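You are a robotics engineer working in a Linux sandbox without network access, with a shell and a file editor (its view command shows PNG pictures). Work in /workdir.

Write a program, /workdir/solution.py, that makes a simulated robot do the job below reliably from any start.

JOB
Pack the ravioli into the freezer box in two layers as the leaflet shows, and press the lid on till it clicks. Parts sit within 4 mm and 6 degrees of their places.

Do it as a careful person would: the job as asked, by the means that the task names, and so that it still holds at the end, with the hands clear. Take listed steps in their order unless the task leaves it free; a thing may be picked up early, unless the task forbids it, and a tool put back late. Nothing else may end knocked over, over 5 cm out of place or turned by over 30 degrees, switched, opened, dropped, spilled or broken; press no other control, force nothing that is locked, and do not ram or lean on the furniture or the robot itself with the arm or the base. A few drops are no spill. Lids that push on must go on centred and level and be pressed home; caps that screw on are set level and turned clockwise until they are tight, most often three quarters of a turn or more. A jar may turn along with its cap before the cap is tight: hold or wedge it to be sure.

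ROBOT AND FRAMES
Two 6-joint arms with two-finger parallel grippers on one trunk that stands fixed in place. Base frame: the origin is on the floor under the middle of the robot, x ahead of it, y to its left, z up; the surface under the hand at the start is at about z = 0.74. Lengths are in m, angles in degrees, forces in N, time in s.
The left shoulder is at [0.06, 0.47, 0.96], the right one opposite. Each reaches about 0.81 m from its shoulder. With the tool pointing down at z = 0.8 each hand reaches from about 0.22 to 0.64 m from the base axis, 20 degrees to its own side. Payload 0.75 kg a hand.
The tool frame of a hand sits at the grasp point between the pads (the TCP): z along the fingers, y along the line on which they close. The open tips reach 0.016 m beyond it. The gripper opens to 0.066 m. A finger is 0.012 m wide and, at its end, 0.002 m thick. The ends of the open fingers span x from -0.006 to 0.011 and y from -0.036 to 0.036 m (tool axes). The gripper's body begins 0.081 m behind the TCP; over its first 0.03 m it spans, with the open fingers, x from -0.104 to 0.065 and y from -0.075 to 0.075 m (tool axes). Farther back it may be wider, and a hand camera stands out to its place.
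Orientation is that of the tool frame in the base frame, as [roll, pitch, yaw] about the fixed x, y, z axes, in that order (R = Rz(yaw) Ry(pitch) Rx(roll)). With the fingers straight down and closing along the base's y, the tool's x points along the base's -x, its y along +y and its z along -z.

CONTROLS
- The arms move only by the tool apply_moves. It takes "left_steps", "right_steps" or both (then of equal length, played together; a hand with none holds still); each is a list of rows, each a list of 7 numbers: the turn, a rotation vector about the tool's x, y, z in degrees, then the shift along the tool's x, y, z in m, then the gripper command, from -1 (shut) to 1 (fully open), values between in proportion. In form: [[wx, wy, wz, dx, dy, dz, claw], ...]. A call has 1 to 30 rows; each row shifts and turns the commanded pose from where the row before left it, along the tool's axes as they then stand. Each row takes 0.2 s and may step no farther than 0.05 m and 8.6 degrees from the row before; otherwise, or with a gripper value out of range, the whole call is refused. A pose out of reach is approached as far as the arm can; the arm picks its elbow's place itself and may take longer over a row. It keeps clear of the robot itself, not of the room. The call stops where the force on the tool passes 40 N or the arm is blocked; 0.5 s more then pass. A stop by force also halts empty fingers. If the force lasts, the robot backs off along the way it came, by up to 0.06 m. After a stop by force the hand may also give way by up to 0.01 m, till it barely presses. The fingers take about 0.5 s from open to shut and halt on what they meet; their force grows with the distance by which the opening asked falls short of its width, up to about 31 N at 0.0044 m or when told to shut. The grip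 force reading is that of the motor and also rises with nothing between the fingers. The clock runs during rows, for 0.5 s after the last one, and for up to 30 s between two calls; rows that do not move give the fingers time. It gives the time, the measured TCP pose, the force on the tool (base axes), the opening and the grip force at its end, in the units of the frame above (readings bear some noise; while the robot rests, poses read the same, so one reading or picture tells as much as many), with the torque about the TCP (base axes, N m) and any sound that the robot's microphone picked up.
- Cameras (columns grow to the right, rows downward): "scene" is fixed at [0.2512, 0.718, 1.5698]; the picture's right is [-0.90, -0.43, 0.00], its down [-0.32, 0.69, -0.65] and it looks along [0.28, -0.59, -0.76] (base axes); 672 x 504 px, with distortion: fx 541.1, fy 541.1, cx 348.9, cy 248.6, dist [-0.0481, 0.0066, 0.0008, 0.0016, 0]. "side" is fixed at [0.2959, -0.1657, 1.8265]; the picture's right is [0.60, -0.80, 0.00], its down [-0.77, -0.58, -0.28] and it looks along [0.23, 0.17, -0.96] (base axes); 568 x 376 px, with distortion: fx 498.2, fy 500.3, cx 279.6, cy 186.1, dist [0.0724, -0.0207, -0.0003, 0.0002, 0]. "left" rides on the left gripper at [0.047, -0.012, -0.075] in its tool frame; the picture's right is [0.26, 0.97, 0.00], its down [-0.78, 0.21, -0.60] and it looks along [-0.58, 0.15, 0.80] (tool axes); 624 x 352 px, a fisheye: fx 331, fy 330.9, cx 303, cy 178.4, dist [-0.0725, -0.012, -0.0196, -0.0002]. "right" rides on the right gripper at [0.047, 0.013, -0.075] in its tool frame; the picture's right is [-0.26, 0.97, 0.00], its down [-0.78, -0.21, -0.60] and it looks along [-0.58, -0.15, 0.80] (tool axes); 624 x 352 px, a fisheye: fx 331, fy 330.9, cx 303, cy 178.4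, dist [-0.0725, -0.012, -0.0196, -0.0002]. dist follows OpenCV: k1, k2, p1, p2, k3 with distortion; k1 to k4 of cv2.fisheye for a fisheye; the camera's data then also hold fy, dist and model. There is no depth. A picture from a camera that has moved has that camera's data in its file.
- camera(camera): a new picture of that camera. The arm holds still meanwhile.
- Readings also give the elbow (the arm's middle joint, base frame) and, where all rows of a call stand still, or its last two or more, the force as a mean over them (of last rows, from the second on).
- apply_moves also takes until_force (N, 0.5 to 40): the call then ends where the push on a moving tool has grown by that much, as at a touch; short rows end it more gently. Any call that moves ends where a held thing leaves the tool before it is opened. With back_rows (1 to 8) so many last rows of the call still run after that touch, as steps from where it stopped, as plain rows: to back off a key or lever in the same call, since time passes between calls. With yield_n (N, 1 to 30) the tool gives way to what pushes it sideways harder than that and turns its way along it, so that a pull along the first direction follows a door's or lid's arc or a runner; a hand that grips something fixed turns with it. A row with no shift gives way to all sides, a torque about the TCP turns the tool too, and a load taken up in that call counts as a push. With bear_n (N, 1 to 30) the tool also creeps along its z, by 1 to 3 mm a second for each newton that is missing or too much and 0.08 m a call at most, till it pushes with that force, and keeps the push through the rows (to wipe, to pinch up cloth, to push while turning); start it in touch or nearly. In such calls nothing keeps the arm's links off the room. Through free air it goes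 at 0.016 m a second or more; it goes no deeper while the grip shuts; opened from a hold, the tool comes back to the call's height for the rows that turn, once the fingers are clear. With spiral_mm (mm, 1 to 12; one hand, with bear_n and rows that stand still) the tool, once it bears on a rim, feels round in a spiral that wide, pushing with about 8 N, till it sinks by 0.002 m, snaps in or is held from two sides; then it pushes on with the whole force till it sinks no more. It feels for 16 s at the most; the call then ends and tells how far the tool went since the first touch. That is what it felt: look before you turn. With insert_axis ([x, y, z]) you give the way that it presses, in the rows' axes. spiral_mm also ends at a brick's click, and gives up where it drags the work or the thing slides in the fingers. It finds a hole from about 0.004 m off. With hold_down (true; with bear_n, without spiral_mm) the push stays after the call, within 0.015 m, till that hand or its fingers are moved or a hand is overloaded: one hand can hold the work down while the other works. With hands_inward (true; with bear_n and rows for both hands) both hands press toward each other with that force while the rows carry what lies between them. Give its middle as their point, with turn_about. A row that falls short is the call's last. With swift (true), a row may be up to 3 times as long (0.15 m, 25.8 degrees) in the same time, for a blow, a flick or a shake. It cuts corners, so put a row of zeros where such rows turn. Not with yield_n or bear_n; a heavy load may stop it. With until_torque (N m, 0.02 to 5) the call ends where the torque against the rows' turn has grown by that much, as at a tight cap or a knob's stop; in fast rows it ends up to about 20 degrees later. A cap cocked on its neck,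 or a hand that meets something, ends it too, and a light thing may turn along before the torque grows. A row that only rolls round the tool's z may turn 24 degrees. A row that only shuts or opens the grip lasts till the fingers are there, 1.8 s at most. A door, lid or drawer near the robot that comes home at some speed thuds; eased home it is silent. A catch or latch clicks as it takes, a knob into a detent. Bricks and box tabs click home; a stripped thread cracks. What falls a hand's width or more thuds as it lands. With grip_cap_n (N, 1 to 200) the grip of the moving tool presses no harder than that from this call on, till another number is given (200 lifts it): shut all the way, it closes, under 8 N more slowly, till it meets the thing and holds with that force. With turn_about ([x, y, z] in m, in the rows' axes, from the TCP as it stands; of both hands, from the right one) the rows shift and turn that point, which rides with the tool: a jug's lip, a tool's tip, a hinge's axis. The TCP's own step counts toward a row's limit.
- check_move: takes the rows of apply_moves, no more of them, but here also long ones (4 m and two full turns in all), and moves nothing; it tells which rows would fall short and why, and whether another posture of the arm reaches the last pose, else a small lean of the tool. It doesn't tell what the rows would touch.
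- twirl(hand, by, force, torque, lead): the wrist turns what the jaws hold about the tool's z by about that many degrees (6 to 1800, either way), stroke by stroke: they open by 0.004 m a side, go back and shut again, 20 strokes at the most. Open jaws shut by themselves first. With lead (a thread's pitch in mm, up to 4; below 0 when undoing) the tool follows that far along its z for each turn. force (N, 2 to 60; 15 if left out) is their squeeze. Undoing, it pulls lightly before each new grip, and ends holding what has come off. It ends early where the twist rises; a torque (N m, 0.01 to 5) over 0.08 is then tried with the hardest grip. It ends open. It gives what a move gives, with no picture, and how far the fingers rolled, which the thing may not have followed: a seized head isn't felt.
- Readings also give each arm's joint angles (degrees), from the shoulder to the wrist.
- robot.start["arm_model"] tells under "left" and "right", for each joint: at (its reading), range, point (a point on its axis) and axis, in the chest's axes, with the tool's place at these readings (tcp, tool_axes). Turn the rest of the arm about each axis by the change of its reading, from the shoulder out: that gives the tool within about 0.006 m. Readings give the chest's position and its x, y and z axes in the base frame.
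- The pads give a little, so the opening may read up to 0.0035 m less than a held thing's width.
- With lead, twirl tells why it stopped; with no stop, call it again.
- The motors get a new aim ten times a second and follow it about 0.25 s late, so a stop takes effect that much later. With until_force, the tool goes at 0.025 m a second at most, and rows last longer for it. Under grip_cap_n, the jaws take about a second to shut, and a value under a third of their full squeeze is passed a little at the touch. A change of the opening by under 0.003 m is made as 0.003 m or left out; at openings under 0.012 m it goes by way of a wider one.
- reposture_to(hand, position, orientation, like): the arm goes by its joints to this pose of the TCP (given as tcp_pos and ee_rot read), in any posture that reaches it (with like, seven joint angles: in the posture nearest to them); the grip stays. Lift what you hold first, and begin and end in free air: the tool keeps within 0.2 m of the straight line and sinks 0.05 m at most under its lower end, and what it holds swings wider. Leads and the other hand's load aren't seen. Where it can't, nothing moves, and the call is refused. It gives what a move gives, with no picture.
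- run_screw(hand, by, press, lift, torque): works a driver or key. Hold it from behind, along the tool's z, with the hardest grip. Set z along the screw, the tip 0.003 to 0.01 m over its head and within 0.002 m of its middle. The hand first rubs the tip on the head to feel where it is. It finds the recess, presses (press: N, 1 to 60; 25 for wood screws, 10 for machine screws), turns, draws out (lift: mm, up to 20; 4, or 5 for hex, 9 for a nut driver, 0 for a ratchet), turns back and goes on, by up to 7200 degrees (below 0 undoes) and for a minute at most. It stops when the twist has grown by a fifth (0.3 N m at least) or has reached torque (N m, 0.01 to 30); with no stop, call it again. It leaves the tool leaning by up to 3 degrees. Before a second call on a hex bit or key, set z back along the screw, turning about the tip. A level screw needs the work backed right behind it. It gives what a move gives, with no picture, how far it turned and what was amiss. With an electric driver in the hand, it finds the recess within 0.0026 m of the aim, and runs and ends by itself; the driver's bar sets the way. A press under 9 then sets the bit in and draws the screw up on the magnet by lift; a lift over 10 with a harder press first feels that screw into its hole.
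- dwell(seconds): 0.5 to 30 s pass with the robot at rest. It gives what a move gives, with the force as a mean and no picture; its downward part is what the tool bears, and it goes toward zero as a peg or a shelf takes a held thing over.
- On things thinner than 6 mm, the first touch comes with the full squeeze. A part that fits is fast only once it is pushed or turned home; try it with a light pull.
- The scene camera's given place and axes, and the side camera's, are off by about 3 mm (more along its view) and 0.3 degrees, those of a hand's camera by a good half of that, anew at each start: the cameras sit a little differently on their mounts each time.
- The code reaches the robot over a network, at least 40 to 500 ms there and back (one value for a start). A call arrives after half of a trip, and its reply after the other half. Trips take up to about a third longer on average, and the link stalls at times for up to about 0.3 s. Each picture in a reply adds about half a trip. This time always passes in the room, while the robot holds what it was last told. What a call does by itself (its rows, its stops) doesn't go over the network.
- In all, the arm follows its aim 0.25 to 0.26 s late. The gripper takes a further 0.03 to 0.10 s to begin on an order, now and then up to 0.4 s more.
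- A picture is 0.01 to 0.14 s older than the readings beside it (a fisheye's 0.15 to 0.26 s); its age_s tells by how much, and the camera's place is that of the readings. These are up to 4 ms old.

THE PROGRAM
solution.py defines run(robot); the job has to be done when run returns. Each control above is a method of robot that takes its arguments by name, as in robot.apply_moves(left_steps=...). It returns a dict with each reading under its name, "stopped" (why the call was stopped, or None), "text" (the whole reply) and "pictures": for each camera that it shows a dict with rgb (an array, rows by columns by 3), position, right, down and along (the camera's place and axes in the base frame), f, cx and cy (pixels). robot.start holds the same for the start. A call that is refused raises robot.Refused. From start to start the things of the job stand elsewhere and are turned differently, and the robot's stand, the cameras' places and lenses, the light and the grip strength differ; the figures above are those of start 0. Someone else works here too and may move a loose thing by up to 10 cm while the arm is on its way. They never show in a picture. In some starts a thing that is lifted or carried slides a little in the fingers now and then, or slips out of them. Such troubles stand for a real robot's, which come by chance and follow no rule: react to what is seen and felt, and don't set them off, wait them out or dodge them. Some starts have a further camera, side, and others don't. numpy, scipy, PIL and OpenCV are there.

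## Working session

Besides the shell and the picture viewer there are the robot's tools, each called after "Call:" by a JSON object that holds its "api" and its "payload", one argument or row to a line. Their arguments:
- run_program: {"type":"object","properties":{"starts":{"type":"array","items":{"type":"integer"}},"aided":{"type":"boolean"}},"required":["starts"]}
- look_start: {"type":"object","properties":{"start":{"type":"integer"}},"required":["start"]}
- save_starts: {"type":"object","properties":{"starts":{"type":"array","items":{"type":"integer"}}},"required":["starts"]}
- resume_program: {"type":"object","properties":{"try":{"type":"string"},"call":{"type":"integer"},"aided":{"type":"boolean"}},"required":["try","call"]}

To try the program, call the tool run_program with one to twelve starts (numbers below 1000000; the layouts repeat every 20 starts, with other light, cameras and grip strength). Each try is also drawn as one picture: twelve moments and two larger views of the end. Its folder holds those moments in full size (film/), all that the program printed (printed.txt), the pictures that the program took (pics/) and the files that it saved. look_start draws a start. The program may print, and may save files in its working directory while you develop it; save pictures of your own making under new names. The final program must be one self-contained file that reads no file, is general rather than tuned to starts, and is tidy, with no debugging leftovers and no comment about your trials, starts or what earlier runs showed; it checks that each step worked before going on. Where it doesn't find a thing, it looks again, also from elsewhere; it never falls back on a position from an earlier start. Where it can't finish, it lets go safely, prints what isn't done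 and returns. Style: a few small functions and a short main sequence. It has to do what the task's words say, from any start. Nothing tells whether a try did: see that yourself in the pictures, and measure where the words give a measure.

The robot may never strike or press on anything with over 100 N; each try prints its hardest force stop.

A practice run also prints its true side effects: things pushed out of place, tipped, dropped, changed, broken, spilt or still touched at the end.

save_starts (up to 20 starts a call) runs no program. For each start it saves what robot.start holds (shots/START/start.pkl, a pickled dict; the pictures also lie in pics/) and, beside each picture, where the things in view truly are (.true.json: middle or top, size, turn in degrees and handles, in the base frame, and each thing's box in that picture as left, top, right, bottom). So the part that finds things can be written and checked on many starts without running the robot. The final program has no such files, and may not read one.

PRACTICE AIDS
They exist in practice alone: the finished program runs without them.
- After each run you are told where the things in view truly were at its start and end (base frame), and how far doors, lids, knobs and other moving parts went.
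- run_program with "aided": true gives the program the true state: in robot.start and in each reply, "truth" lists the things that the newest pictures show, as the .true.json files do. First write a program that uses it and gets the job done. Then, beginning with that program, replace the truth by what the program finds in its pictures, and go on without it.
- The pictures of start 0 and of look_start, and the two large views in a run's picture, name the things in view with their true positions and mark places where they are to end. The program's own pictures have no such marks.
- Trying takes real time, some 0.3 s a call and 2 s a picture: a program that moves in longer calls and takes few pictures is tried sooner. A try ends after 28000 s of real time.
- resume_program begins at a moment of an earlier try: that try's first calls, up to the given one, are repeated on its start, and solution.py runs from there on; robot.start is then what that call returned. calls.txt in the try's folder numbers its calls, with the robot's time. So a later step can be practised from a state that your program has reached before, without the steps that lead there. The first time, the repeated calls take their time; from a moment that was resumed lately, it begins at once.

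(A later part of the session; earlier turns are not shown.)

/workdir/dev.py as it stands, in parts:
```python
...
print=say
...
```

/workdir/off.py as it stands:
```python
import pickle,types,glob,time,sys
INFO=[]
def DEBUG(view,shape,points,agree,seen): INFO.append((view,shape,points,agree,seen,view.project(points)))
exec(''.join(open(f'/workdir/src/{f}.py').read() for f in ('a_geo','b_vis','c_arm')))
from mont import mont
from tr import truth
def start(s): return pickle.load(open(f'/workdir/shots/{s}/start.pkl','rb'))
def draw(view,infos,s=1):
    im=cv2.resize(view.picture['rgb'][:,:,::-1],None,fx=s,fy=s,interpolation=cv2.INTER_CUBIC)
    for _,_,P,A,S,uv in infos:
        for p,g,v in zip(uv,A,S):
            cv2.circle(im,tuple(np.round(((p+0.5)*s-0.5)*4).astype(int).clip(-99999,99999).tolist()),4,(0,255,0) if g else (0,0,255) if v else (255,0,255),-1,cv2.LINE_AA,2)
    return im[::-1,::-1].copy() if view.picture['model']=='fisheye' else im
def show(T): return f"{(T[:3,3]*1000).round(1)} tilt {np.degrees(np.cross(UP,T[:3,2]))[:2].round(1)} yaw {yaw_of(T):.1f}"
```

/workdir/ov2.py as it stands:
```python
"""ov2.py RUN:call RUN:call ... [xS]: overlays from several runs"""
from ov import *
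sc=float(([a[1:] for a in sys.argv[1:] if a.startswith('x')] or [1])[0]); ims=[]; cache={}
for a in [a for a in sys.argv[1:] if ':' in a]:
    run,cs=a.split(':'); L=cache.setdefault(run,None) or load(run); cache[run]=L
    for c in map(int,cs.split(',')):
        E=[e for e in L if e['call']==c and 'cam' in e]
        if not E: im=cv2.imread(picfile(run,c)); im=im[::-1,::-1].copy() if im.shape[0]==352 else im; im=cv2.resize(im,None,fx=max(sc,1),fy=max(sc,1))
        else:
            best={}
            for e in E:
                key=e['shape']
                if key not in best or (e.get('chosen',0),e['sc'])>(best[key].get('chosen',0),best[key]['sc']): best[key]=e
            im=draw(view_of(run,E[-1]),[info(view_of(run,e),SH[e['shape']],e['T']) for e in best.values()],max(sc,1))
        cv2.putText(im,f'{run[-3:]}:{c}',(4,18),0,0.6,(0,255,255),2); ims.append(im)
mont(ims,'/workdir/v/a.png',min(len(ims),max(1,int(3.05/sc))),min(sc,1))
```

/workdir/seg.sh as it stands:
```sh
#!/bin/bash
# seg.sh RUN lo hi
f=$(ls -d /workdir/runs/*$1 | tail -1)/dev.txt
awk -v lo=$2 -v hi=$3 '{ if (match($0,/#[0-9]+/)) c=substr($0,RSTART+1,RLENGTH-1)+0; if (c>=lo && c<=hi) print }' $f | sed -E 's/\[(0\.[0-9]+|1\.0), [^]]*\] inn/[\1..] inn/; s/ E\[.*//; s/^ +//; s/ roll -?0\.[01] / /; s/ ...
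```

```bash
cd /workdir && ./seg.sh 019_start150 186 260 150; grep -v "^ *mv#\|^ *spot#\|^ *grip#\|hand#\|INBOX\|misfit\|^at " runs/019_start150/dev.txt | cut -c1-120 | head -40
```

```text
grip#186 left 0.0000 {'grip_cap_n': 3} -> w 0.032 F 2.7 at [727.8 504.8 747.2] hd -0.7 lean 30.3 roll 0.0
mv#187 l to [727.8 504.8 777.2] hd -0.7 lean 30.3 off [-5.7 0.3 -9.9] r[-0.1 1.8 0.3] F[3.0, 1.4, -3.6] st 0.35
mv#190 l to [400.6 43.5 782.1] hd -36.3 lean 30.0 off [ 4.2 5.5 -5.4] r[ 1.7 -2.2 -0.2] F[0.4, 1.5, 1.7] st 0.14
mv#191 l to [400.6 43.5 762.1] hd -36.3 lean 30.0 off [ 2.3 -0.9 1.8] r[-0.3 -0. 0. ] F[-2.1, 2.8, 0.7] st 0.24
grip#192 left 0.0517 {} -> w 0.0518 F 0.1 at [403.6 42.5 764.4] hd -36.2 lean 30.3 roll -0.5
mv#193 l to [403.6 42.5 804.4] hd -36.2 lean 30.3 roll -0.5 off [-0.1 1.6 -1.6] r[0.1 0.1 0.5] F[1.0, -0.8, -2.2] st 0.03
grip#194 left 0.0660 {} -> w 0.0659 F 0.0 at [403.8 44.3 803.9] hd -35.7 lean 30.1 roll -0.3
mv#195 l to [465.5 374.1 959. ] hd -13.3 lean -0.0 off [-1.7 -2.6 -1.5] r[-1. 0.4 -0.5] F[-3.1, 0.8, -0.9] st 0.00
mv#196 r to [403.1 42.9 814.5] hd -90.0 lean -17.0 off [ 2.3 -3.8 -4. ] r[-1.2 -0.5 0.3] F[-0.4, 0.5, 1.4] st 0.43
spot#197 orange raviolo [415.2 41.6 752.2] y-37.1 [0.83..] inn[12.8 -1.6 0.4] TRUE [407 44 764] y9 t8
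mv#198 r to [415.2 41.6 814.7] hd -89.9 lean -17.0 off [1.4 0.6 1.6] r[ 0.2 -0.2 -0.3] F[-4.0, -6.0, -0.3] st 0.58
spot#199 orange raviolo [415.3 41.7 752.3] y-37.1 [0.92] inn[-0.1 0.2 0.1] TRUE [407 44 764] y9 t8
grip#200 right 0.0400 {} -> w 0.0406 F 0.1 at [416.4 42.8 816.6] hd -90.2 lean -17.4 roll -0.1
mv#201 r to [415.3 41.7 777.8] hd -89.9 lean -17.0 off [-0.2 -1.4 -0.3] r[-0.2 -0.1 -0.1] F[0.5, 0.9, 1.5] st 0.52
spot#202 orange raviolo NOT SEEN [415.3 41.7 752.3] y-37.1 [0.21..] inn[-0.1 -0. 0.1] TRUE [407 44 764] y9 t8
the orange raviolo is not where it was
grip#203 right 0.0456 {} -> w 0.0454 F 0.0 at [414.4 39.9 774.8] hd -89.9 lean -16.6 roll -0.0
mv#204 r to [414.4 39.9 852.7] hd -89.9 lean -16.6 off [ 0.8 1.2 -0.4] r[-0.2 0.2 0.3] F[0.4, 0.1, -2.8] st 0.68
grip#205 right 0.0660 {} -> w 0.0656 F 0.1 at [416.1 41.8 856.4] hd -89.7 lean -16.8 roll 0.2
mv#206 l to [465.5 374.1 959. ] hd -13.3 lean -0.0 off [ 0.8 1.2 -1.2] r[ 0.1 0.1 -0.1] F[-3.6, 1.2, -0.6] st 0.00
mv#207 r to [ 542.8 -275.8 872.6] hd 21.9 lean -0.0 off [-3.5 -0.2 -6.2] r[ 0.7 0.7 -0. ] F[7.2, 3.0, 0.0] st 0.00
spot#208 box [ 594.4 -254.6 751.8] y88.5 [0.83..] inn[-0.8 0.1 -0.4] TRUE [ 588 -252 779] y-91 t0
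mv#209 r to [383.2 -4.5 872.6] hd 55.2 lean -0.0 off [ 2.1 -0.9 0.3] r[-0.8 -0.9 -0. ] F[-4.4, -6.4, -1.0] st 0.84
spot#210 orange raviolo [417.1 42.6 752. ] y-37.2 [0.95] inn[ 1.9 0.8 -0. ] TRUE [407 44 764] y9 t8
misfit orange raviolo [292.4 153.1 -3.9] y-125.7
mv#212 r to [417.1 42.6 814.5] hd -90.0 lean -17.0 off [ 0.2 0.2 -0. ] r[ 0.5 0.2 -0.1] F[0.4, 0.4, 1.3] st 0.62
spot#213 orange raviolo [415.7 42.4 752.3] y-37.2 [0.85] inn[-1.5 -0.6 0.5] TRUE [407 44 764] y9 t8
grip#214 right 0.0400 {} -> w 0.0406 F 0.0 at [416.5 42.3 809.8] hd -90.1 lean -17.2 roll -0.6
mv#215 r to [415.7 42.4 777.8] hd -90.0 lean -17.0 off [ 0.8 -0.1 3.3] r[ 0.1 -0.3 0.3] F[1.4, 0.9, 1.8] st 0.53
spot#216 orange raviolo NOT SEEN [415.7 42.4 752.3] y-37.2 [0.24..] inn[-0.5 -0. 0.1] TRUE [407 44 764] y9 t8
the orange raviolo is not where it was
grip#217 right 0.0456 {} -> w 0.0454 F 0.2 at [416.2 41.3 778.4] hd -89.7 lean -16.7 roll 0.4
mv#218 r to [416.2 41.3 852.9] hd -89.7 lean -16.7 roll 0.4 off [0.2 2. 3. ] r[0.3 0.2 0.2] F[0.0, -0.7, -2.1] st 0.71
grip#219 right 0.0660 {} -> w 0.0656 F 0.0 at [416.3 43.7 857.9] hd -89.6 lean -16.9 roll 0.2
mv#220 l to [465.5 374.1 959. ] hd -13.3 lean -0.0 off [0.4 0.3 0.4] r[-0.2 -0. 0.3] F[4.2, -0.4, 0.5] st 0.00
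mv#221 r to [ 542.2 -275.7 872.6] hd 22.0 lean -0.0 off [-2.2 -1.8 -4.9] r[ 0.8 0.6 -0.3] F[5.5, 3.0, -0.4] st 0.00
spot#222 box [ 594.2 -254. 751.8] y88.6 [0.81..] inn[-0.3 0.6 -0.4] TRUE [ 588 -252 779] y-91 t0
mv#223 r to [383.6 -3.9 872.6] hd 55.2 lean -0.0 off [ 3. -0. -1.1] r[-0.6 -0.6 -0.1] F[-4.0, -7.1, -0.1] st 0.85
spot#224 orange raviolo [416.6 43.1 752. ] y-37.3 [0.96] inn[ 1. 0.7 -0. ] TRUE [407 44 764] y9 t8
misfit orange raviolo [292.7 152.8 -3.9] y-125.9
mv#226 r to [416.6 43.1 814.5] hd -90.0 lean -17.0 off [-0.5 -0.4 -1. ] r[ 0. -0.1 -0. ] F[0.7, 1.5, 1.9] st 0.62
spot#227 orange raviolo [415.6 42.7 752.3] y-37.2 [0.83] inn[-1.1 -0.6 0.5] TRUE [407 44 764] y9 t8
grip#228 right 0.0400 {} -> w 0.0406 F 0.0 at [415. 42.4 809.7] hd -90.0 lean -16.8 roll -0.3
mv#229 r to [415.6 42.7 777.8] hd -89.9 lean -17.0 off [0.8 1.1 2.3] r[ 0.5 -0.1 0.1] F[0.9, 0.8, 1.3] st 0.54
spot#230 orange raviolo NOT SEEN [415.6 42.7 752.3] y-37.2 [0.18..] inn[-0.3 -0.4 0.1] TRUE [407 44 764] y9 t8
the orange raviolo is not where it was
grip#231 right 0.0456 {} -> w 0.0454 F 0.1 at [415.8 43.2 777.8] hd -89.7 lean -17.4 roll 0.1
mv#232 r to [415.8 43.2 854.4] hd -89.7 lean -17.4 off [0.9 0.9 2. ] r[-0.2 0.2 -0.1] F[1.0, 0.6, -2.1] st 0.71
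grip#233 right 0.0660 {} -> w 0.0656 F 0.0 at [417.8 43.8 859.4] hd -89.7 lean -17.2 roll 0.3
mv#234 l to [465.5 374.1 959. ] hd -13.3 lean -0.0 off [-0.7 0.8 2.9] r[-0.1 -0.5 -0.1] F[2.2, -0.6, 0.2] st 0.00
mv#235 r to [ 542.1 -275.1 872.6] hd 22.0 lean -0.0 off [-3.9 0.4 -4.7] r[ 0.7 0.6 -0.1] F[6.1, 3.3, -1.0] st 0.00
spot#236 box [ 594.2 -253.8 751.8] y88.7 [0.81..] inn[-0.1 0.3 -0.3] TRUE [ 588 -252 779] y-91 t0
mv#237 r to [383.5 -3.5 872.6] hd 55.3 lean -0.0 off [ 1.7 -0.8 -1.6] r[-0.7 -0.7 0.2] F[-4.2, -7.9, -0.6] st 0.86
spot#238 orange raviolo [416. 43. 752.] y-37.2 [0.95] inn[ 0.4 0.2 -0. ] TRUE [407 44 764] y9 t8
misfit orange raviolo [292.5 153.1 -3.9] y-125.9
mv#240 r to [416. 43. 814.5] hd -90.0 lean -17.0 off [1.6 0.1 0.1] r[ 0.1 0.4 -0.4] F[0.4, 1.0, 1.1] st 0.61
spot#241 orange raviolo [415.5 42.7 752.2] y-37.3 [0.85] inn[-0.5 -0.3 0.4] TRUE [407 44 764] y9 t8
grip#242 right 0.0400 {} -> w 0.0406 F 0.1 at [416.6 42.2 809.7] hd -90.5 lean -17.0 roll -0.4
mv#243 r to [415.5 42.7 777.7] hd -90.1 lean -17.0 off [1.6 0.6 4.1] r[ 0.2 -0.2 0.2] F[1.7, 0.5, 1.0] st 0.54
spot#244 orange raviolo [415.3 42.6 752.3] y-37.1 [0.29..] inn[-0.3 -0.2 0.1] TRUE [407 44 764] y9 t8
mv#245 r to [415.3 42.6 759.8] hd -89.9 lean -17.0 off [-0.2 2.2 3.8] r[ 0.1 -0.2 0. ] F[-1.8, -3.7, 4.0] st 0.52
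mv#246 r to [415.3 42.6 759.8] hd -89.9 lean -17.0 off [-0.1 2.5 3.7] r[0.3 0. 0.1] F[-0.8, -2.0, 5.4] st 0.52
mv#247 r to [415.3 42.6 759.8] hd -89.9 lean -17.0 off [-0.1 2.4 3.4] r[ 0.2 -0.2 0.3] F[-2.8, -2.8, 7.3] st 0.52
mv#248 r to [415.3 42.6 759.8] hd -89.9 lean -17.0 off [0.1 2.7 3.1] r[ 0.2 -0.4 -0.1] F[1.0, 2.8, 12.6] st 0.52
grip#249 right 0.0000 {'grip_cap_n': 3} -> w 0.0352 F 3.2 at [417.3 45.5 762.7] hd -90.0 lean -17.5 roll 0.8
the orange raviolo was not gripped
grip#250 right 0.0402 {} -> w 0.0403 F 0.3 at [415.3 46.1 763. ] hd -89.9 lean -17.3 roll 0.6
mv#251 r to [415.3 46.1 855.2] hd -89.9 lean -17.3 roll 0.6 off [ 1.7 -6.3 -10.3] r[-1.1 0.7 -0.3] F[0.5, 1.0, -1.9] st 0.73
grip#252 right 0.0660 {} -> w 0.0659 F 0.1 at [416.9 40.4 846.1] hd -90.2 lean -16.3 roll -0.1
mv#253 l to [465.5 374.1 959. ] hd -13.3 lean -0.0 off [ 0.2 -2.1 -3.1] r[ 0. 0.4 -0.1] F[-5.2, 1.5, -1.5] st 0.00
mv#254 r to [ 542. -274.9 872.6] hd 22.1 lean -0.0 off [-1.4 1.1 -4. ] r[0.6 1. 0.1] F[4.1, 2.1, -0.4] st 0.00
spot#255 box [ 594.2 -253.6 751.8] y88.6 [0.83..] inn[-0.2 0.1 -0.4] TRUE [ 588 -252 779] y-91 t0
mv#256 r to [383.3 -3.7 872.6] hd 55.3 lean -0.0 off [ 1.7 -0.5 -0.6] r[-0.4 -0.9 0.1] F[-3.9, -6.1, -1.0] st 0.85
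spot#257 orange raviolo [415.5 42.7 752. ] y-37.3 [0.96] inn[ 0.2 0.2 -0. ] TRUE [406 43 764] y10 t8
misfit orange raviolo [291.9 153.9 -3.8] y-125.9
mv#259 r to [415.5 42.7 814.5] hd -160.0 lean -17.0 off [-0.4 -1.1 -0.5] r[ 0.1 -0.1 -0.3] F[0.1, 0.5, 1.0] st 0.61
spot#260 orange raviolo [415.3 42.2 752.3] y-37.2 [0.93] inn[-0.3 -0.7 0.6] TRUE [406 43 764] y10 t8
== room for the box call 16 clock 29.7
== box call 33 clock 61.3
== long divider call 62 clock 103.9
== short divider call 86 clock 144.1
== short divider call 127 clock 205.2
== orange raviolo call 171 clock 271.9
the orange raviolo is not where it was
the orange raviolo is not where it was
the orange raviolo is not where it was
the orange raviolo was not gripped
== orange raviolo call 284 clock 485.1
something holds the right hand up
the orange raviolo was not gripped
== orange raviolo call 361 clock 619.0
== orange raviolo call 407 clock 690.6
a move was refused: row 4 steps farther than a row can; nothing moved
the orange raviolo was not gripped
the orange raviolo was not gripped
== orange raviolo call 505 clock 861.0
a move was refused: row 3 steps farther than a row can; nothing moved
a move was refused: row 2 steps farther than a row can; nothing moved
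the orange raviolo is not where it was
the orange raviolo is not where it was
the orange raviolo is not where it was
the orange raviolo is not where it was
the orange raviolo is not where it was
the orange raviolo is not where it was
Not done: orange raviolo, shelf, pink raviolo, pink raviolo, green raviolo, green raviolo, green raviolo, green raviolo,
== FINAL
END clock 1094.6
```

```bash
cd /workdir && cat > t36.py <<'EOF'
from ov import *
import re
# relay error: true raviolo place at the right hand's first look, in the frame of the true long divider
for d in sorted(glob.glob('runs/01[789]*')):
    txt=open(d+'/dev.txt').read().split('\n')
    D=None; out=[]
    for i,l in enumerate(txt):
        m=re.search(r'spot#\d+ long divider .*TRUE \[ *(-?\d+) +(-?\d+)',l)
        if m and D is None: D=np.array([int(m[1]),int(m[2])])
        if 'grip#' in l and 'left 0.05' in l:
            for k in txt[i:i+12]:
                m=re.search(r'spot#\d+ \w+ raviolo .*TRUE \[ *(-?\d+) +(-?\d+) +(\d+)',k)
                if m: out.append(np.array([int(m[1])-D[0],int(m[2])-D[1],int(m[3])])); break
    if not out: continue
    P=np.array(out); spots=np.array([(0,0),(45,-78),(45,78)]); k=np.argmin(norm(spots-np.median(P[:,:2],0),axis=1)); E=P[:,:2]-spots[k]
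    print(d[-12:],D,k,'med',np.median(E,0),'x',E[:,0].min(),E[:,0].max(),'y',E[:,1].min(),E[:,1].max(),'z',sorted(set(P[:,2].tolist())))
EOF
python3 t36.py; python3 ov2.py 019_start150:197,202,210,257 019_start139:63 019_start133:370
```

```text
017_start100 [400   0] 0 med [ 2.5 -0.5] x 0 4 y -2 1 z [761]
017_start101 [345   3] 0 med [13. -2.] x 10 15 y -6 0 z [761]
017_start103 [ 350 -150] 2 med [-8.5 -8. ] x -11 47 y -20 -2 z [761]
017_start104 [350 -50] 0 med [-2.  1.] x -4 0 y 0 3 z [761]
017_start106 [288  10] 0 med [5.5 5. ] x 4 6 y 2 6 z [761]
017_start110 [391  63] 1 med [12.  -3.5] x 11 13 y -6 -1 z [761]
017_start118 [350  50] 0 med [ 0.5 -1. ] x -4 3 y -4 0 z [761]
018_start120 [400   0] 0 med [ 1. -5.] x -12 3 y -7 178 z [761]
018_start121 [345   3] 0 med [13.  3.] x -14 15 y 1 145 z [761]
018_start122 [293 -41] 0 med [14. 13.] x 3 176 y -14 194 z [761, 763]
018_start123 [ 350 -150] 2 med [-6. -6.] x -7 -4 y -9 -3 z [761]
018_start124 [350 -50] 0 med [-1.  4.] x -1 2 y 3 7 z [761]
018_start125 [300 -50] 0 med [ 7. 15.] x 6 8 y 14 16 z [761]
018_start126 [288  10] 0 med [16.5 10. ] x 14 231 y -228 12 z [761, 790]
018_start127 [295 -95] 2 med [7. 1.] x 1 127 y -2 95 z [761]
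018_start128 [300 -50] 2 med [ 6.5 -4.5] x 2 128 y -24 93 z [761]
018_start130 [391  63] 1 med [10. -7.] x 8 130 y -11 247 z [761]
018_start131 [300 -50] 0 med [ 8. 10.] x 6 88 y 7 208 z [761]
019_start123 [ 350 -150] 2 med [-5. -6.] x -6 -3 y -10 -3 z [761]
019_start125 [300 -50] 0 med [ 8. 15.] x -15 10 y 13 154 z [761, 763]
019_start133 [ 300 -100] 2 med [-12.  -2.] x -21 -10 y -5 30 z [761, 764]
019_start134 [ 300 -100] 2 med [10.5  1. ] x 5 125 y -315 7 z [761, 790]
019_start135 [350 -50] 2 med [12. -1.] x 10 128 y -11 93 z [761]
019_start136 [300   0] 0 med [-4.5 -4.5] x -7 173 y -9 171 z [761]
019_start137 [300 -50] 0 med [20.5 10. ] x 18 173 y 8 171 z [761]
019_start138 [350  50] 0 med [-1.5  0. ] x -4 1 y -3 151 z [761]
019_start140 [400   0] 0 med [ 3. -4.] x -12 8 y -8 178 z [761]
019_start150 [391  63] 0 med [ 17.  -19.5] x 14 18 y -21 -17 z [761, 763, 764]
```

View /workdir/v/a.png

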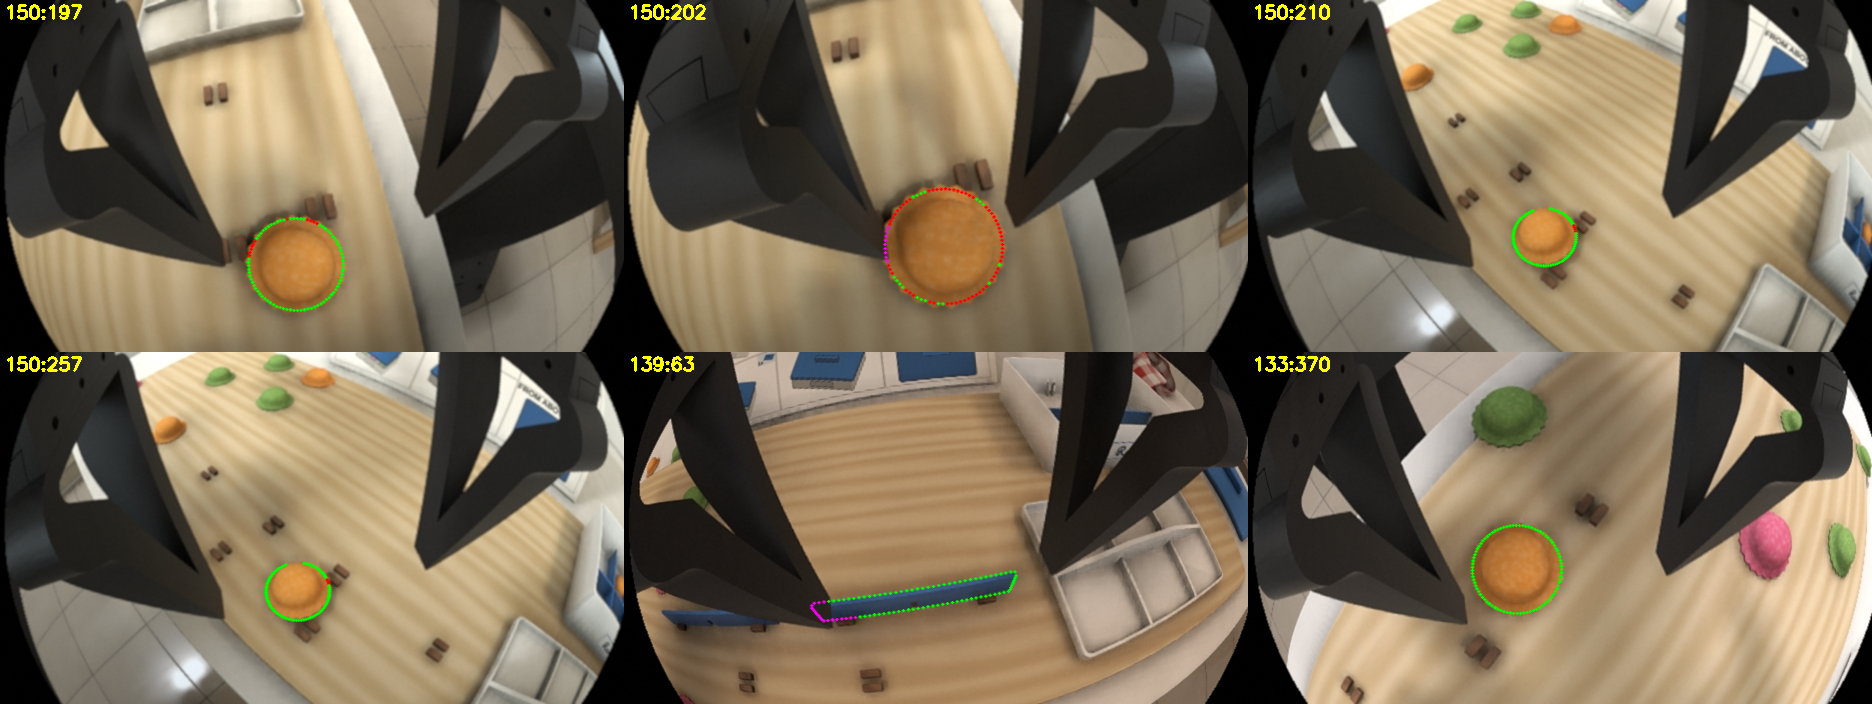

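```bash
cd /workdir && ./seg.sh 019_start150 408 418 150; echo; ./seg.sh 019_start150 508 530 150; echo; ./seg.sh 019_start137 283 290 150; echo; ./seg.sh 019_start137 453 461 150; echo 138; ./seg.sh 019_start138 66 82 150
```

```text
mv#408 r to [ 527.6 -280.3 904.8] hd 22.1 lean -0.0 off [-2.4 1.2 -2.1] r[-0.1 0.4 -0.2] F[6.6, 2.9, -0.1] st 0.00
mv#409 l to [465.5 374.1 959. ] hd -13.3 lean -0.0 off [-0.1 1.3 -3.1] r[0.3 0.5 0.1] F[-3.4, 0.9, -1.2] st 0.00
spot#410 orange raviolo NOT SEEN [559.5 352. 752. ] y-0.7 [0.0..] inn[0. 0. 0.] TRUE [371 363 761] y-103 t0
mv#411 l to [466.6 294.5 986. ] hd 31.7 lean -0.0 off [-0.2 -0.3 -0.4] r[ 0.3 -0.1 -0.2] F[-4.4, 1.6, -1.0] st 0.00
spot#412 orange raviolo [380.3 434.7 749.7] t[-4.9 -1.4] y-0.7 [0.0..] inn[-179. 82.7 -2.4] TRUE [387 434 761] y-162 t0
mv#413 l to [364.2 437.6 816.4] hd -10.0 lean 35.0 off [-3.1 -2.6 -0.3] r[ 0.3 0.3 -2.2] F[-0.1, -0.7, 0.2] st 0.82
spot#414 orange raviolo [379.8 436. 751.7] t[-0.8 -1.4] y-0.5 [0.91] inn[-1.7 2.2 1.3] TRUE [387 434 761] y-162 t0
a move was refused: row 4 steps farther than a row can; nothing moved
grip#415 left 0.0706 {} -> w 0.0656 F 0.0 at [362.5 435.6 816.6] hd -9.9 lean 35.1 roll -1.0
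mv#416 l to [362.5 435.6 854.6] hd -9.9 lean 35.1 roll -1.0 off [-1.7 -4.8 2. ] r[-1. -1.4 -0.7] F[0.3, -1.0, -0.3] st 0.80
grip#417 left 0.0660 {} -> w 0.0656 F 0.1 at [360.6 431.2 856.4] hd -11.3 lean 36.4 roll -1.2
mv#418 l to [465.5 374.1 959. ] hd -13.3 lean -0.0 off [ 0.8 3.4 -6.8] r[0.5 0.9 0.7] F[-3.4, 1.5, -1.6] st 0.00

spot#508 orange raviolo NOT SEEN [559.5 352. 752. ] y-0.7 [0.0..] inn[0. 0. 0.] TRUE [371 363 761] y-103 t0
mv#509 l to [466.6 294.5 986. ] hd 31.7 lean -0.0 off [-3.1 0.3 -1.7] r[ 0.1 0.4 -0.1] F[-4.2, 1.3, -1.3] st 0.00
spot#510 orange raviolo [361.2 368.4 739.9] t[-0.1 -2.2] y-0.7 [0.0..] inn[-198.3 16.5 -12.1] TRUE [371 363 761] y-103 t0
mv#511 l to [345.8 374. 806.6] hd -20.0 lean 35.0 off [ 0.8 3.8 47.9] r[ 0.8 -0.9 0.9] F[0.2, -0.4, 2.7] st 0.71
spot#512 orange raviolo [364.7 365.6 751.2] t[ -0. -10.5] y-0.5 [0.41..] inn[ 3.6 -2.7 11.5] TRUE [371 363 761] y-103 t0
mv#513 l to [349.3 371.2 817.9] hd -19.8 lean 35.0 off [1.3 0.7 1. ] r[-0.1 -0.3 0.2] F[0.9, -0.7, 1.2] st 0.88
spot#514 orange raviolo [362.4 363.1 751.9] t[-0.6 -7.7] y-0.4 [0.72..] inn[-2.3 -2.6 0.7] TRUE [371 363 761] y-103 t0
a move was refused: row 3 steps farther than a row can; nothing moved
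grip#515 left 0.0709 {} -> w 0.0659 F 0.0 at [350.3 371.8 818.6] hd -19.7 lean 35.3 roll 0.0
mv#516 l to [350.3 371.8 854.8] hd -19.7 lean 35.3 off [5.2 2.1 5.2] r[ 0.4 -1.8 0.7] F[1.1, 0.6, -2.5] st 0.89
grip#517 left 0.0660 {} -> w 0.0659 F 0.1 at [356.7 375.7 860.6] hd -18.7 lean 37.1 roll 1.6
mv#518 l to [465.5 374.1 959. ] hd -13.3 lean -0.0 off [-1.4 -0.9 -6.6] r[-0.3 1.1 -0. ] F[-3.4, 0.9, -1.2] st 0.00
mv#519 r to [ 542.3 -275.1 872.6] hd 22.0 lean -0.0 off [0.6 0.3 0.8] r[ 0.1 -0.2 -0.1] F[-5.0, -1.5, -0.3] st 0.00
spot#520 box [ 593.8 -253.4 751.8] y89.2 [0.85] inn[-0.9 0.6 -0.3] TRUE [ 588 -252 779] y-90 t0
mv#521 r to [ 527.6 -280.2 904.8] hd 22.1 lean -0.0 off [-1.1 -1.1 -1.3] r[ 0.1 -0. 0. ] F[5.8, 2.3, -0.4] st 0.00
mv#522 l to [295. 386.9 893. ] hd -19.4 lean -0.0 off [1.9 2. 2.5] r[ 0.3 -1. 0.3] F[3.8, 0.0, -0.2] st 0.00
spot#523 orange raviolo [366.4 364. 745.7] t[-0. -1.] y-0.5 [1.0] inn[4.2 0.9 5.8] TRUE [371 363 761] y-103 t0
mv#524 l to [351. 369.6 812.4] hd -20.0 lean 35.0 off [-18.7 5.2 -13.2] r[2. 5.2 0.3] F[1.1, -1.0, 1.8] st 0.81
spot#525 orange raviolo [362.7 362.6 750.9] t[0.6 0.8] y-0.5 [0.91] inn[-3.5 -2.1 5.3] TRUE [371 363 761] y-103 t0
a move was refused: row 2 steps farther than a row can; nothing moved
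grip#526 left 0.0709 {} -> w 0.0659 F 0.1 at [331.7 375.1 799. ] hd -19.7 lean 29.4 roll 0.3
mv#527 l to [331.7 375.1 854.6] hd -19.7 lean 29.4 roll 0.3 off [ 3.2 -0.1 4.8] r[-0.4 -0.6 -0. ] F[-0.2, -0.3, -3.5] st 0.46
grip#528 left 0.0660 {} -> w 0.0659 F 0.0 at [335. 374.7 859.8] hd -19.7 lean 30.1 roll -0.0
mv#529 l to [465.5 374.1 959. ] hd -13.3 lean -0.0 off [-0.8 -0.7 -5.8] r[0.4 0.7 0. ] F[-4.1, -0.2, -0.4] st 0.00
mv#530 r to [ 541.6 -274.6 872.6] hd 22.1 lean -0.0 off [ 1.9 -0. 1.6] r[-0.3 -0. 0. ] F[-4.8, -2.3, 0.1] st 0.00

mv#283 r to [ 462.4 -284.5 833.1] hd -43.9 lean -16.9 roll 0.2 off [1.8 0.2 2.3] r[-0.1 -0.1 0.2] F[-0.3, 0.0, -3.4] st 0.00
grip#284 right 0.0660 {} -> w 0.0655 F 0.1 at [ 464.6 -283.8 836.7] hd -43.7 lean -16.7 roll 0.3
spot#285 box [ 495.4 -346.5 751.9] y91.1 [0.63..] inn[ 0.2 -0.1 0.3] TRUE [ 492 -354 779] y91 t0
spot#285 orange raviolo [ 462.2 -284.7 755.7] y-30.2 [0.99] inn[-0.6 0.2 -0.3] TRUE [ 459 -292 765] y-58 t0
misfit orange raviolo [ 0.5 0. -0.3] y-121.2
== orange raviolo call 285 clock 490.0
mv#286 r to [ 426.7 -366. 904.9] hd 15.8 lean -0.0 off [-1.6 -0.5 -0.2] r[-0. -0.3 0.1] F[4.6, 1.8, -0.1] st 0.00
mv#287 l to [371.3 306.2 959. ] hd -27.7 lean -0.0 off [ 0.7 0.6 -2.5] r[0.2 0.3 0.1] F[-3.8, 1.5, -0.2] st 0.00
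spot#288 orange raviolo [363.2 346. 752. ] y0.1 [0.0..] inn[-93.7 84.7 -0.1] TRUE [373 355 761] y80 t0
a move was refused: row 12 steps farther than a row can; nothing moved
mv#289 l to [371.3 306.2 959. ] hd -27.7 lean -0.0 off [ 2. -0.4 3.7] r[ 0.3 -1. 0.1] F[1.0, -1.3, -1.6] st 0.00
mv#290 r to [ 441.2 -361.9 872.6] hd 15.8 lean -0.0 off [-0.7 0. -2.3] r[-0.1 0.1 0. ] F[-3.8, -0.5, 0.0] st 0.00

mv#453 l to [424.4 365.6 986. ] hd -72.7 lean -0.0 off [-1.7 -0.9 -0.4] r[-0.6 0.4 0.2] F[-4.4, 0.4, -1.8] st 0.00
spot#454 pink raviolo [261.8 228.9 741.2] t[ 0.5 -0.6] y-0.0 [0.0..] inn[-195.2 -32.6 -10.8] TRUE [279 240 761] y-66 t0
mv#455 l to [251.3 241.4 807.9] hd -50.0 lean 35.0 off [-5.2 12.3 -8.7] r[3.4 1.9 0. ] F[1.0, -0.3, 2.5] st 0.72
spot#456 pink raviolo [261.7 229.7 750. ] t[-0.5 0.3] y0.1 [0.93] inn[ 0.7 -0.8 9.6] TRUE [279 240 761] y-66 t0
mv#457 l to [261.7 229.7 812.5] hd 0.0 lean 15.0 off [-14.5 20.7 20.1] r[ -7.9 -16.7 -49.8] F[0.2, -0.3, -3.0] st 0.00
spot#458 pink raviolo [265.9 238. 750. ] y0.2 [0.06..] inn[ 4.2 8.4 -0. ] TRUE [279 240 761] y-66 t0
grip#459 left 0.0400 {} -> w 0.0408 F 0.0 at [247.3 250.5 833.1] hd -50.4 lean 32.8 roll -0.1
a move was refused: row 1 steps farther than a row can; nothing moved
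grip#460 left 0.0458 {} -> w 0.0458 F 0.0 at [246.7 249.3 833.6] hd -50.5 lean 32.9 roll -0.2
mv#461 l to [246.7 249.3 855.5] hd -50.5 lean 32.9 roll -0.2 off [ 3.5 -5.3 10.7] r[-1.7 -1.1 0. ] F[-0.2, -0.2, -3.2] st 0.69
138
mv#66 r to [382.7 -43.4 763.7] hd -269.8 lean -0.0 off [-0.9 -0.3 -0.3] r[ 0.2 -0.2 0.1] F[-0.5, -0.2, 0.7] st 0.00
grip#67 right 0.0000 {'grip_cap_n': 31} -> w 0.0022 F 24.7 at [381.8 -43.4 763. ] hd -269.6 lean 0.3 roll -0.1
mv#68 r to [381.8 -43.4 793. ] hd -269.6 lean 0.3 off [ 0.9 0.2 -1.9] r[-0.3 0.1 0.1] F[1.2, 0.4, -3.0] st 0.00
mv#70 r to [ 466.7 -276.4 836.5] hd -1.1 lean 0.2 off [-2.3 -1.8 1.1] r[ 0.6 0. -0.1] F[0.1, 0.6, 1.6] st 0.00
spot#71 box [ 547.6 -247.6 751.5] y88.9 [0.73] inn[ 0.3 -0.6 0.1] TRUE [ 559 -254 779] y-92 t0
mv#72 r to [ 528.4 -286. 826.6] hd 23.0 lean 0.2 off [-0. 0.8 0.5] r[0.1 0.1 0.4] F[-0.1, -0.1, 0.7] st 0.00
spot#73 box [ 547.6 -247.7 751.6] y88.8 [0.72] inn[ 0.1 -0.3 0.2] TRUE [ 559 -254 779] y-92 t0
mv#74 r to [ 528.3 -286.1 821.6] hd 23.0 lean 0.1 off [-0.2 0.7 0.9] r[ 0.2 -0.1 0.1] F[1.0, 0.0, 1.4] st 0.00
mv#75 r to [ 526.9 -277.9 798.6] hd -1.0 lean 0.1 off [3.2 2.2 1.3] r[ 0.3 -0.6 -0.3] F[-4.1, -1.5, 0.4] st 0.00
spot#76 box [ 550.6 -248.3 751.6] y88.9 [0.43..] inn[ 3. -0.6 0.1] TRUE [ 562 -255 779] y-92 t0
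mv#77 r to [ 529.9 -278.5 792.6] hd -0.9 lean 0.1 off [-1.2 0.1 -0.5] r[-0.3 0.1 0. ] F[-4.4, -1.4, 1.5] st 0.00
mv#78 r to [ 529.9 -278.5 792.6] hd -0.9 lean 0.1 off [-0.8 0.9 -0.5] r[0.2 0.2 0.1] F[-2.2, 0.1, 0.5] st 0.00
mv#79 r to [ 529.9 -278.5 792.6] hd -0.9 lean 0.1 off [-0.1 -0.5 -0.2] r[ 0. 0.1 -0.2] F[0.9, 0.7, -0.9] st 0.00
!! call 80 stopped: stopped in row 8 (right hand): the force on the tool changed by as much as was asked; the commanded pose now lies on the row's lin
mv#80 r to [ 529.9 -278.5 766.6] hd -0.9 lean 0.1 off [-0.6 -2.3 13.3] r[-0.2 -0.1 0.4] F[1.1, 0.3, 4.1] st 0.00
the short divider does not go down
mv#81 r to [ 529.3 -280.8 855. ] hd -0.5 lean 0.2 roll -0.2 off [1.6 2.5 6.3] r[ 0.4 -0.5 -0.1] F[1.0, 0.7, -2.7] st 0.00
mv#82 l to [411.3 382.8 959. ] hd -14.0 lean -0.0 off [-0.2 0.6 1.2] r[ 0. -0.4 0.1] F[3.7, -1.3, 0.8] st 0.00
```

```bash
cd /workdir && for x in "138 238 252" "138 403 417" "138 494 512" "138 548 562" "136 436 450"; do set -- $x; echo "== $1"; ./seg.sh 019_start$1 $2 $3 140 | grep -v "^grip.*0.0660"; done
```

```text
== 138
mv#238 r to [ 523.8 -247.6 821.3] hd -1.9 lean -17.0 off [-1.1 0.2 -4.3] r[0.6 0.9 0. ] F[-2.2, -0.5, 1.8] st 0.69
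spot#239 box [ 555.7 -248.9 751.8] y88.1 [0.76] inn[ 0.7 -0.9 0.2] TRUE [ 566 -254 779] y-92 t0
mv#240 r to [ 524.4 -247.6 787. ] hd -1.9 lean -17.0 off [-1.5 0.9 -1.6] r[-0.1 0.1 0.1] F[-6.5, -2.5, 0.8] st 0.64
mv#241 r to [ 524.4 -247.6 766.7] hd -1.9 lean -17.0 off [-0.6 -1. 1.1] r[0.2 0.4 0. ] F[-5.2, -1.9, 1.3] st 0.62
mv#242 r to [ 524.4 -247.6 766.7] hd -1.9 lean -17.0 off [ 1. -1. 0.] r[ 0.1 -0.1 -0.1] F[-6.2, -4.1, 0.6] st 0.62
mv#243 r to [ 524.4 -247.6 766.7] hd -1.9 lean -17.0 off [1.1 0.8 2. ] r[-0.1 -0.1 0. ] F[-0.1, -0.6, -0.9] st 0.62
mv#244 r to [ 524.4 -247.6 766.7] hd -1.9 lean -17.0 off [ 0.3 1.3 -0.9] r[-0.2 -0.3 -0. ] F[4.6, 1.4, -3.0] st 0.62
mv#245 r to [ 524.4 -247.6 766.7] hd -1.9 lean -17.0 off [-1.9 1.9 0.1] r[0.1 0.3 0.1] F[2.8, 1.9, -2.7] st 0.62
mv#246 r to [ 524.4 -247.6 766.7] hd -1.9 lean -17.0 off [2. 0.7 0.8] r[ 0.3 -0.5 0.1] F[4.0, 3.0, -3.4] st 0.62
at [ 0.8 -2.1 4.6] t[-0.6 -0.3] y-150.6
grip#247 right 0.0381 {} -> w 0.0381 F 0.0 at [ 527.1 -247.5 767.7] hd -1.8 lean -16.3 roll 0.1
mv#248 r to [ 527.1 -247.5 832.7] hd -1.8 lean -16.3 off [ 0.2 0.6 -2.3] r[ 0. 0.3 -0. ] F[1.1, 0.4, -3.1] st 0.74
spot#250 box [ 555.7 -248.9 751.8] y88.1 [0.73] inn[ 0. -0.2 0.1] TRUE [ 566 -254 779] y-92 t0
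spot#250 orange raviolo [ 526.5 -247.6 755.5] y-62.9 [1.0] inn[ 0.8 -0.5 -0.5] TRUE [ 536 -252 765] y43 t0
misfit orange raviolo [ 0.4 -2.7 -0.3] y-151.0
the orange raviolo is off its place
grip#251 right 0.0711 {} -> w 0.0661 F 0.0 at [ 528.4 -246.6 834.9] hd -2.0 lean -16.3 roll 0.4
mv#252 r to [ 528.4 -246.6 855.8] hd -2.0 lean -16.3 roll 0.4 off [-1.7 -0.9 -3. ] r[-0.2 0.4 0.1] F[2.7, 1.3, -3.1] st 0.83
== 138
mv#403 r to [339.2 54. 759.6] hd -170.6 lean -17.0 off [0.6 0. 0.8] r[ 0.4 0.3 -0.1] F[-1.8, -5.2, 1.0] st 0.19
grip#404 right 0.0000 {'grip_cap_n': 3} -> w 0.0314 F 3.4 at [340.4 54.8 761.2] hd -170.9 lean -16.9 roll -0.4
mv#405 r to [340.4 54.8 791.2] hd -170.9 lean -16.9 roll -0.4 off [-0.2 -0.3 -3.3] r[-0.5 0.2 0. ] F[1.1, 0.7, -2.3] st 0.23
mv#407 r to [ 585.9 -313.3 823.3] hd -227.0 lean -17.0 off [-0.3 0.8 -5.9] r[1.6 0.3 0. ] F[0.1, 0.6, 1.9] st 0.00
spot#408 box [ 556.3 -249.7 752.2] y88.1 [0.62..] inn[ 1.1 -1.4 -0.1] TRUE [ 566 -254 779] y-92 t0
mv#409 r to [ 586.3 -313.4 789.2] hd -226.9 lean -17.0 off [-1. -1.3 1.4] r[0.3 0.3 0.2] F[0.8, 0.1, 1.6] st 0.00
mv#410 r to [ 586.3 -313.4 768.9] hd -226.9 lean -17.0 off [ 1.6 -0.5 1.8] r[-0.2 -0.2 -0.1] F[-4.2, -2.0, 1.3] st 0.00
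mv#411 r to [ 586.3 -313.4 768.9] hd -226.9 lean -17.0 off [ 0.1 0.6 -0.7] r[-0.1 -0.1 0.2] F[4.1, 2.1, 5.7] st 0.00
at [ 0.5 -0.1 3. ] t[-0.2 0.2] y144.5
grip#412 right 0.0384 {} -> w 0.0378 F 0.0 at [ 586.4 -313.4 768.3] hd -226.7 lean -17.1 roll 0.0
mv#413 r to [ 586.4 -313.4 833.3] hd -226.7 lean -17.1 off [-1.5 2.1 -2.6] r[ 0.1 0.3 -0.2] F[2.8, 1.4, -2.0] st 0.00
spot#415 box [ 556.3 -249.8 752.2] y88.2 [0.65..] inn[0.7 0.6 0.1] TRUE [ 566 -253 779] y-92 t0
spot#415 orange raviolo [ 586.2 -310.1 756. ] y-127.7 [0.99] inn[-0.2 2.2 -0.4] TRUE [ 595 -314 765] y-121 t0
misfit orange raviolo [ 2.6 0.2 -0.2] y144.1
the orange raviolo is off its place
grip#416 right 0.0711 {} -> w 0.0661 F 0.1 at [ 585.6 -311.7 833.7] hd -227.0 lean -16.9 roll 0.2
mv#417 r to [ 585.6 -311.7 855.6] hd -227.0 lean -16.9 roll 0.2 off [-0.5 -0.6 -4.4] r[-0.3 0.2 0.2] F[1.0, 0.8, -2.6] st 0.00
== 138
mv#494 r to [ 554.5 -251.6 789.6] hd 88.5 lean -0.1 off [ 0.4 -0.5 0.3] r[-0.1 -0.2 -0.3] F[-0.4, -0.7, 2.4] st 0.00
grip#495 right 0.0154 {} -> w 0.0154 F 0.1 at [ 551.7 -253.5 785.9] hd 88.5 lean -0.7 roll 0.1
mv#496 r to [ 551.7 -253.5 875.9] hd 88.5 lean -0.7 off [-0.4 1.5 3.6] r[0.3 0. 0.2] F[1.9, 1.0, -2.0] st 0.20
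spot#498 box [ 557. -249.6 752.3] y88.6 [0.73] inn[-1.4 0.2 -0.3] TRUE [ 564 -254 791] y88 t0
== shelf call 498 clock 930.4
mv#499 r to [ 491.8 -278.5 905.3] hd 23.9 lean -0.0 off [-2.9 -2.3 -4.2] r[ 0.1 -0.1 -0.1] F[4.8, 3.6, -0.6] st 0.00
mv#500 l to [411.3 382.8 959. ] hd -14.0 lean -0.0 off [-2.3 1.9 -2.8] r[0.3 0.5 0.1] F[0.1, 0.0, 2.4] st 0.00
spot#501 pink raviolo [421.3 476.3 750.7] t[-2. 1.6] y-0.1 [0.0..] inn[-83.8 116.8 -1.3] TRUE [418 478 761] y-4 t0
mv#502 l to [405.9 476.3 816.6] hd 0.0 lean 40.0 off [ 4.8 -5.2 46.7] r[ 0.6 1.3 -0.9] F[0.1, 0.8, 2.1] st 0.54
spot#503 pink raviolo NOT SEEN [421.3 476.3 750.7] t[-2. 1.6] y-0.1 [0.0..] inn[0. 0. 0.] TRUE [418 478 761] y-4 t0
the pink raviolo is not where it was
mv#504 l to [411.3 382.8 959. ] hd -14.0 lean -0.0 off [-0.2 1.7 0.6] r[ 0.2 -0.8 0.6] F[-2.8, 1.4, -1.0] st 0.00
mv#505 r to [ 505.6 -272.4 872.6] hd 23.9 lean -0.0 off [1.5 1.1 2.8] r[ 0.1 -0.3 -0.1] F[-4.2, -1.9, 0.8] st 0.00
spot#506 box [ 556.6 -250.4 752. ] y88.6 [0.83..] inn[-0.5 -0.8 -0.1] TRUE [ 564 -254 791] y88 t0
mv#507 r to [ 491.3 -279.3 905. ] hd 23.9 lean -0.0 off [-0.8 -0. -2. ] r[-0.3 0.6 0.1] F[5.4, 2.2, -0.4] st 0.00
mv#508 l to [349.9 475. 905. ] hd 1.0 lean -0.0 off [ 1.3 -1.9 3.3] r[-0.1 -0.6 -0.7] F[2.7, 0.0, -1.1] st 0.00
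spot#509 pink raviolo [421.2 475.1 751.3] t[-0.2 2.5] y-0.1 [1.0] inn[-0. -1.3 -0.7] TRUE [418 478 761] y-4 t0
mv#510 l to [405.9 475.1 817.2] hd 0.0 lean 40.0 off [-1.6 2.8 39.6] r[0.3 2.6 0.3] F[0.9, 2.0, 1.5] st 0.55
spot#511 pink raviolo NOT SEEN [421.2 475.1 751.3] t[-0.2 2.5] y-0.1 [0.0..] inn[0. 0. 0.] TRUE [418 478 761] y-4 t0
the pink raviolo is not where it was
mv#512 l to [411.3 382.8 959. ] hd -14.0 lean -0.0 off [0.4 0.1 1.3] r[ 0.4 -0. 0.1] F[-3.0, 1.4, -1.3] st 0.00
== 138
grip#548 right 0.0000 {'grip_cap_n': 3} -> w 0.0328 F 3.6 at [338.9 53.2 759.1] hd -169.5 lean -17.5 roll -0.1
mv#549 r to [338.9 53.2 789.1] hd -169.5 lean -17.5 off [-1.5 -0.9 -1.7] r[-0.5 0.6 0.3] F[0.7, 3.0, -3.0] st 0.14
mv#551 r to [ 586.8 -251.6 820.5] hd -181.4 lean -17.0 off [-2.6 -0.4 -3.9] r[ 1.2 0.7 -0.5] F[0.3, 0.6, 1.6] st 0.74
spot#552 box [ 556.3 -250.7 752.2] y88.5 [0.7..] inn[ 0.2 -0.2 0.2] TRUE [ 565 -253 779] y-92 t0
mv#553 r to [ 586.9 -251.9 811.3] hd -181.5 lean -17.0 off [ 1.2 -1.2 1.5] r[ 0.2 -0.3 0.3] F[-4.3, -2.5, 0.1] st 0.74
mv#554 r to [ 586.9 -251.9 791. ] hd -181.5 lean -17.0 off [-1.2 0.4 -0.2] r[0.1 0. 0.1] F[0.2, 0.2, 1.6] st 0.74
mv#555 r to [ 586.9 -251.9 791. ] hd -181.5 lean -17.0 off [ 1.3 -0.7 1.5] r[-0.2 0. -0.3] F[-5.3, -3.2, 0.4] st 0.74
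mv#556 r to [ 586.9 -251.9 791. ] hd -181.5 lean -17.0 off [-0.2 1.1 -0.4] r[ 0.2 0.2 -0.1] F[3.3, 0.4, -0.9] st 0.74
at [1.1 0.2 3.5] t[ 0.8 -0.3] y129.5
grip#557 right 0.0392 {} -> w 0.0392 F 0.1 at [ 586.5 -250.3 790.4] hd -181.3 lean -16.7 roll -0.2
mv#558 r to [ 586.5 -250.3 855.4] hd -181.3 lean -16.7 roll -0.2 off [ 0.2 -0.2 -3.8] r[-0.2 0.3 0. ] F[2.0, 1.2, -2.1] st 0.75
spot#560 box [ 556.1 -250.7 752.2] y88.4 [0.77] inn[-0.3 0.2 0. ] TRUE [ 565 -253 779] y-92 t0
spot#560 pink raviolo [ 586.7 -248.7 781.4] y-141.8 [1.0] inn[-0.5 1.7 0.4] TRUE [ 595 -252 790] y-145 t0
misfit pink raviolo [2.8 0.7 0.2] y129.7
the pink raviolo is off its place
mv#561 l to [411.3 382.8 959. ] hd -14.0 lean -0.0 off [1.6 1.9 0.5] r[ 0.2 -0.3 0.2] F[-1.4, 0.3, 1.0] st 0.00
== 136
mv#436 r to [ 529.1 -304.1 823. ] hd -185.0 lean -17.0 off [ 0.6 2.9 -2.6] r[1.1 0.4 0.1] F[1.2, -0.5, 1.6] st 0.71
spot#437 box [ 495.4 -305.6 752.3] y89.8 [0.56..] inn[-1.9 -1.6 0.6] TRUE [ 496 -314 779] y-91 t0
mv#438 r to [ 526.8 -306. 813.8] hd -185.2 lean -17.0 off [0.7 0.4 0.3] r[0.1 0.2 0.1] F[2.1, -0.5, 1.1] st 0.70
mv#439 r to [ 526.8 -306. 793.5] hd -185.2 lean -17.0 off [ 1.1 -0.4 0.7] r[ 0.1 -0.1 0.1] F[1.3, 0.1, 1.3] st 0.70
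mv#440 r to [ 526.8 -306. 793.5] hd -185.2 lean -17.0 off [-2.8 -1.8 -1.8] r[-0.6 0.6 -0.1] F[-2.3, -0.6, 1.4] st 0.70
mv#441 r to [ 526.8 -306. 793.5] hd -185.2 lean -17.0 off [3.3 2.5 1.9] r[ 0.3 -0.6 0.1] F[-2.0, 0.5, -1.1] st 0.70
mv#442 r to [ 526.8 -306. 793.5] hd -185.2 lean -17.0 off [-1.8 0.2 -0.9] r[-0.1 0.4 -0.1] F[2.8, 1.1, -1.9] st 0.70
mv#443 r to [ 526.8 -306. 793.5] hd -185.2 lean -17.0 off [-1.2 0.2 -0.7] r[-0.2 0.3 0.4] F[-0.3, 1.3, -2.1] st 0.70
mv#444 r to [ 526.8 -306. 793.5] hd -185.2 lean -17.0 off [ 2.2 -0. 1.5] r[ 0.3 -0.5 0.1] F[1.6, 2.2, -2.6] st 0.70
at [ 0. -2.3 5.3] t[-0.4 -0.3] y-107.9
grip#445 right 0.0388 {} -> w 0.0389 F 0.1 at [ 529.3 -307.2 796.4] hd -185.7 lean -17.6 roll -0.2
mv#446 r to [ 529.3 -307.2 861.4] hd -185.7 lean -17.6 roll -0.2 off [-1.5 0.4 -0.4] r[-0. 0.4 0.2] F[-0.2, 0.4, -2.7] st 0.69
spot#448 box [ 495.5 -305.8 752.3] y89.9 [0.88] inn[ 0.2 -0.1 -0. ] TRUE [ 496 -314 779] y-91 t0
spot#448 pink raviolo [ 529.5 -305.9 781.4] y-18.4 [0.99] inn[ 0.7 -0.2 0.3] TRUE [ 529 -315 790] y-44 t0
misfit pink raviolo [-0.1 -2.8 0.2] y-108.3
the pink raviolo is off its place
mv#449 l to [366.4 344.6 959. ] hd -22.3 lean -0.0 off [ 0.7 2. -2.8] r[0.1 0.6 0.1] F[-3.1, 1.4, -1.7] st 0.00
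```

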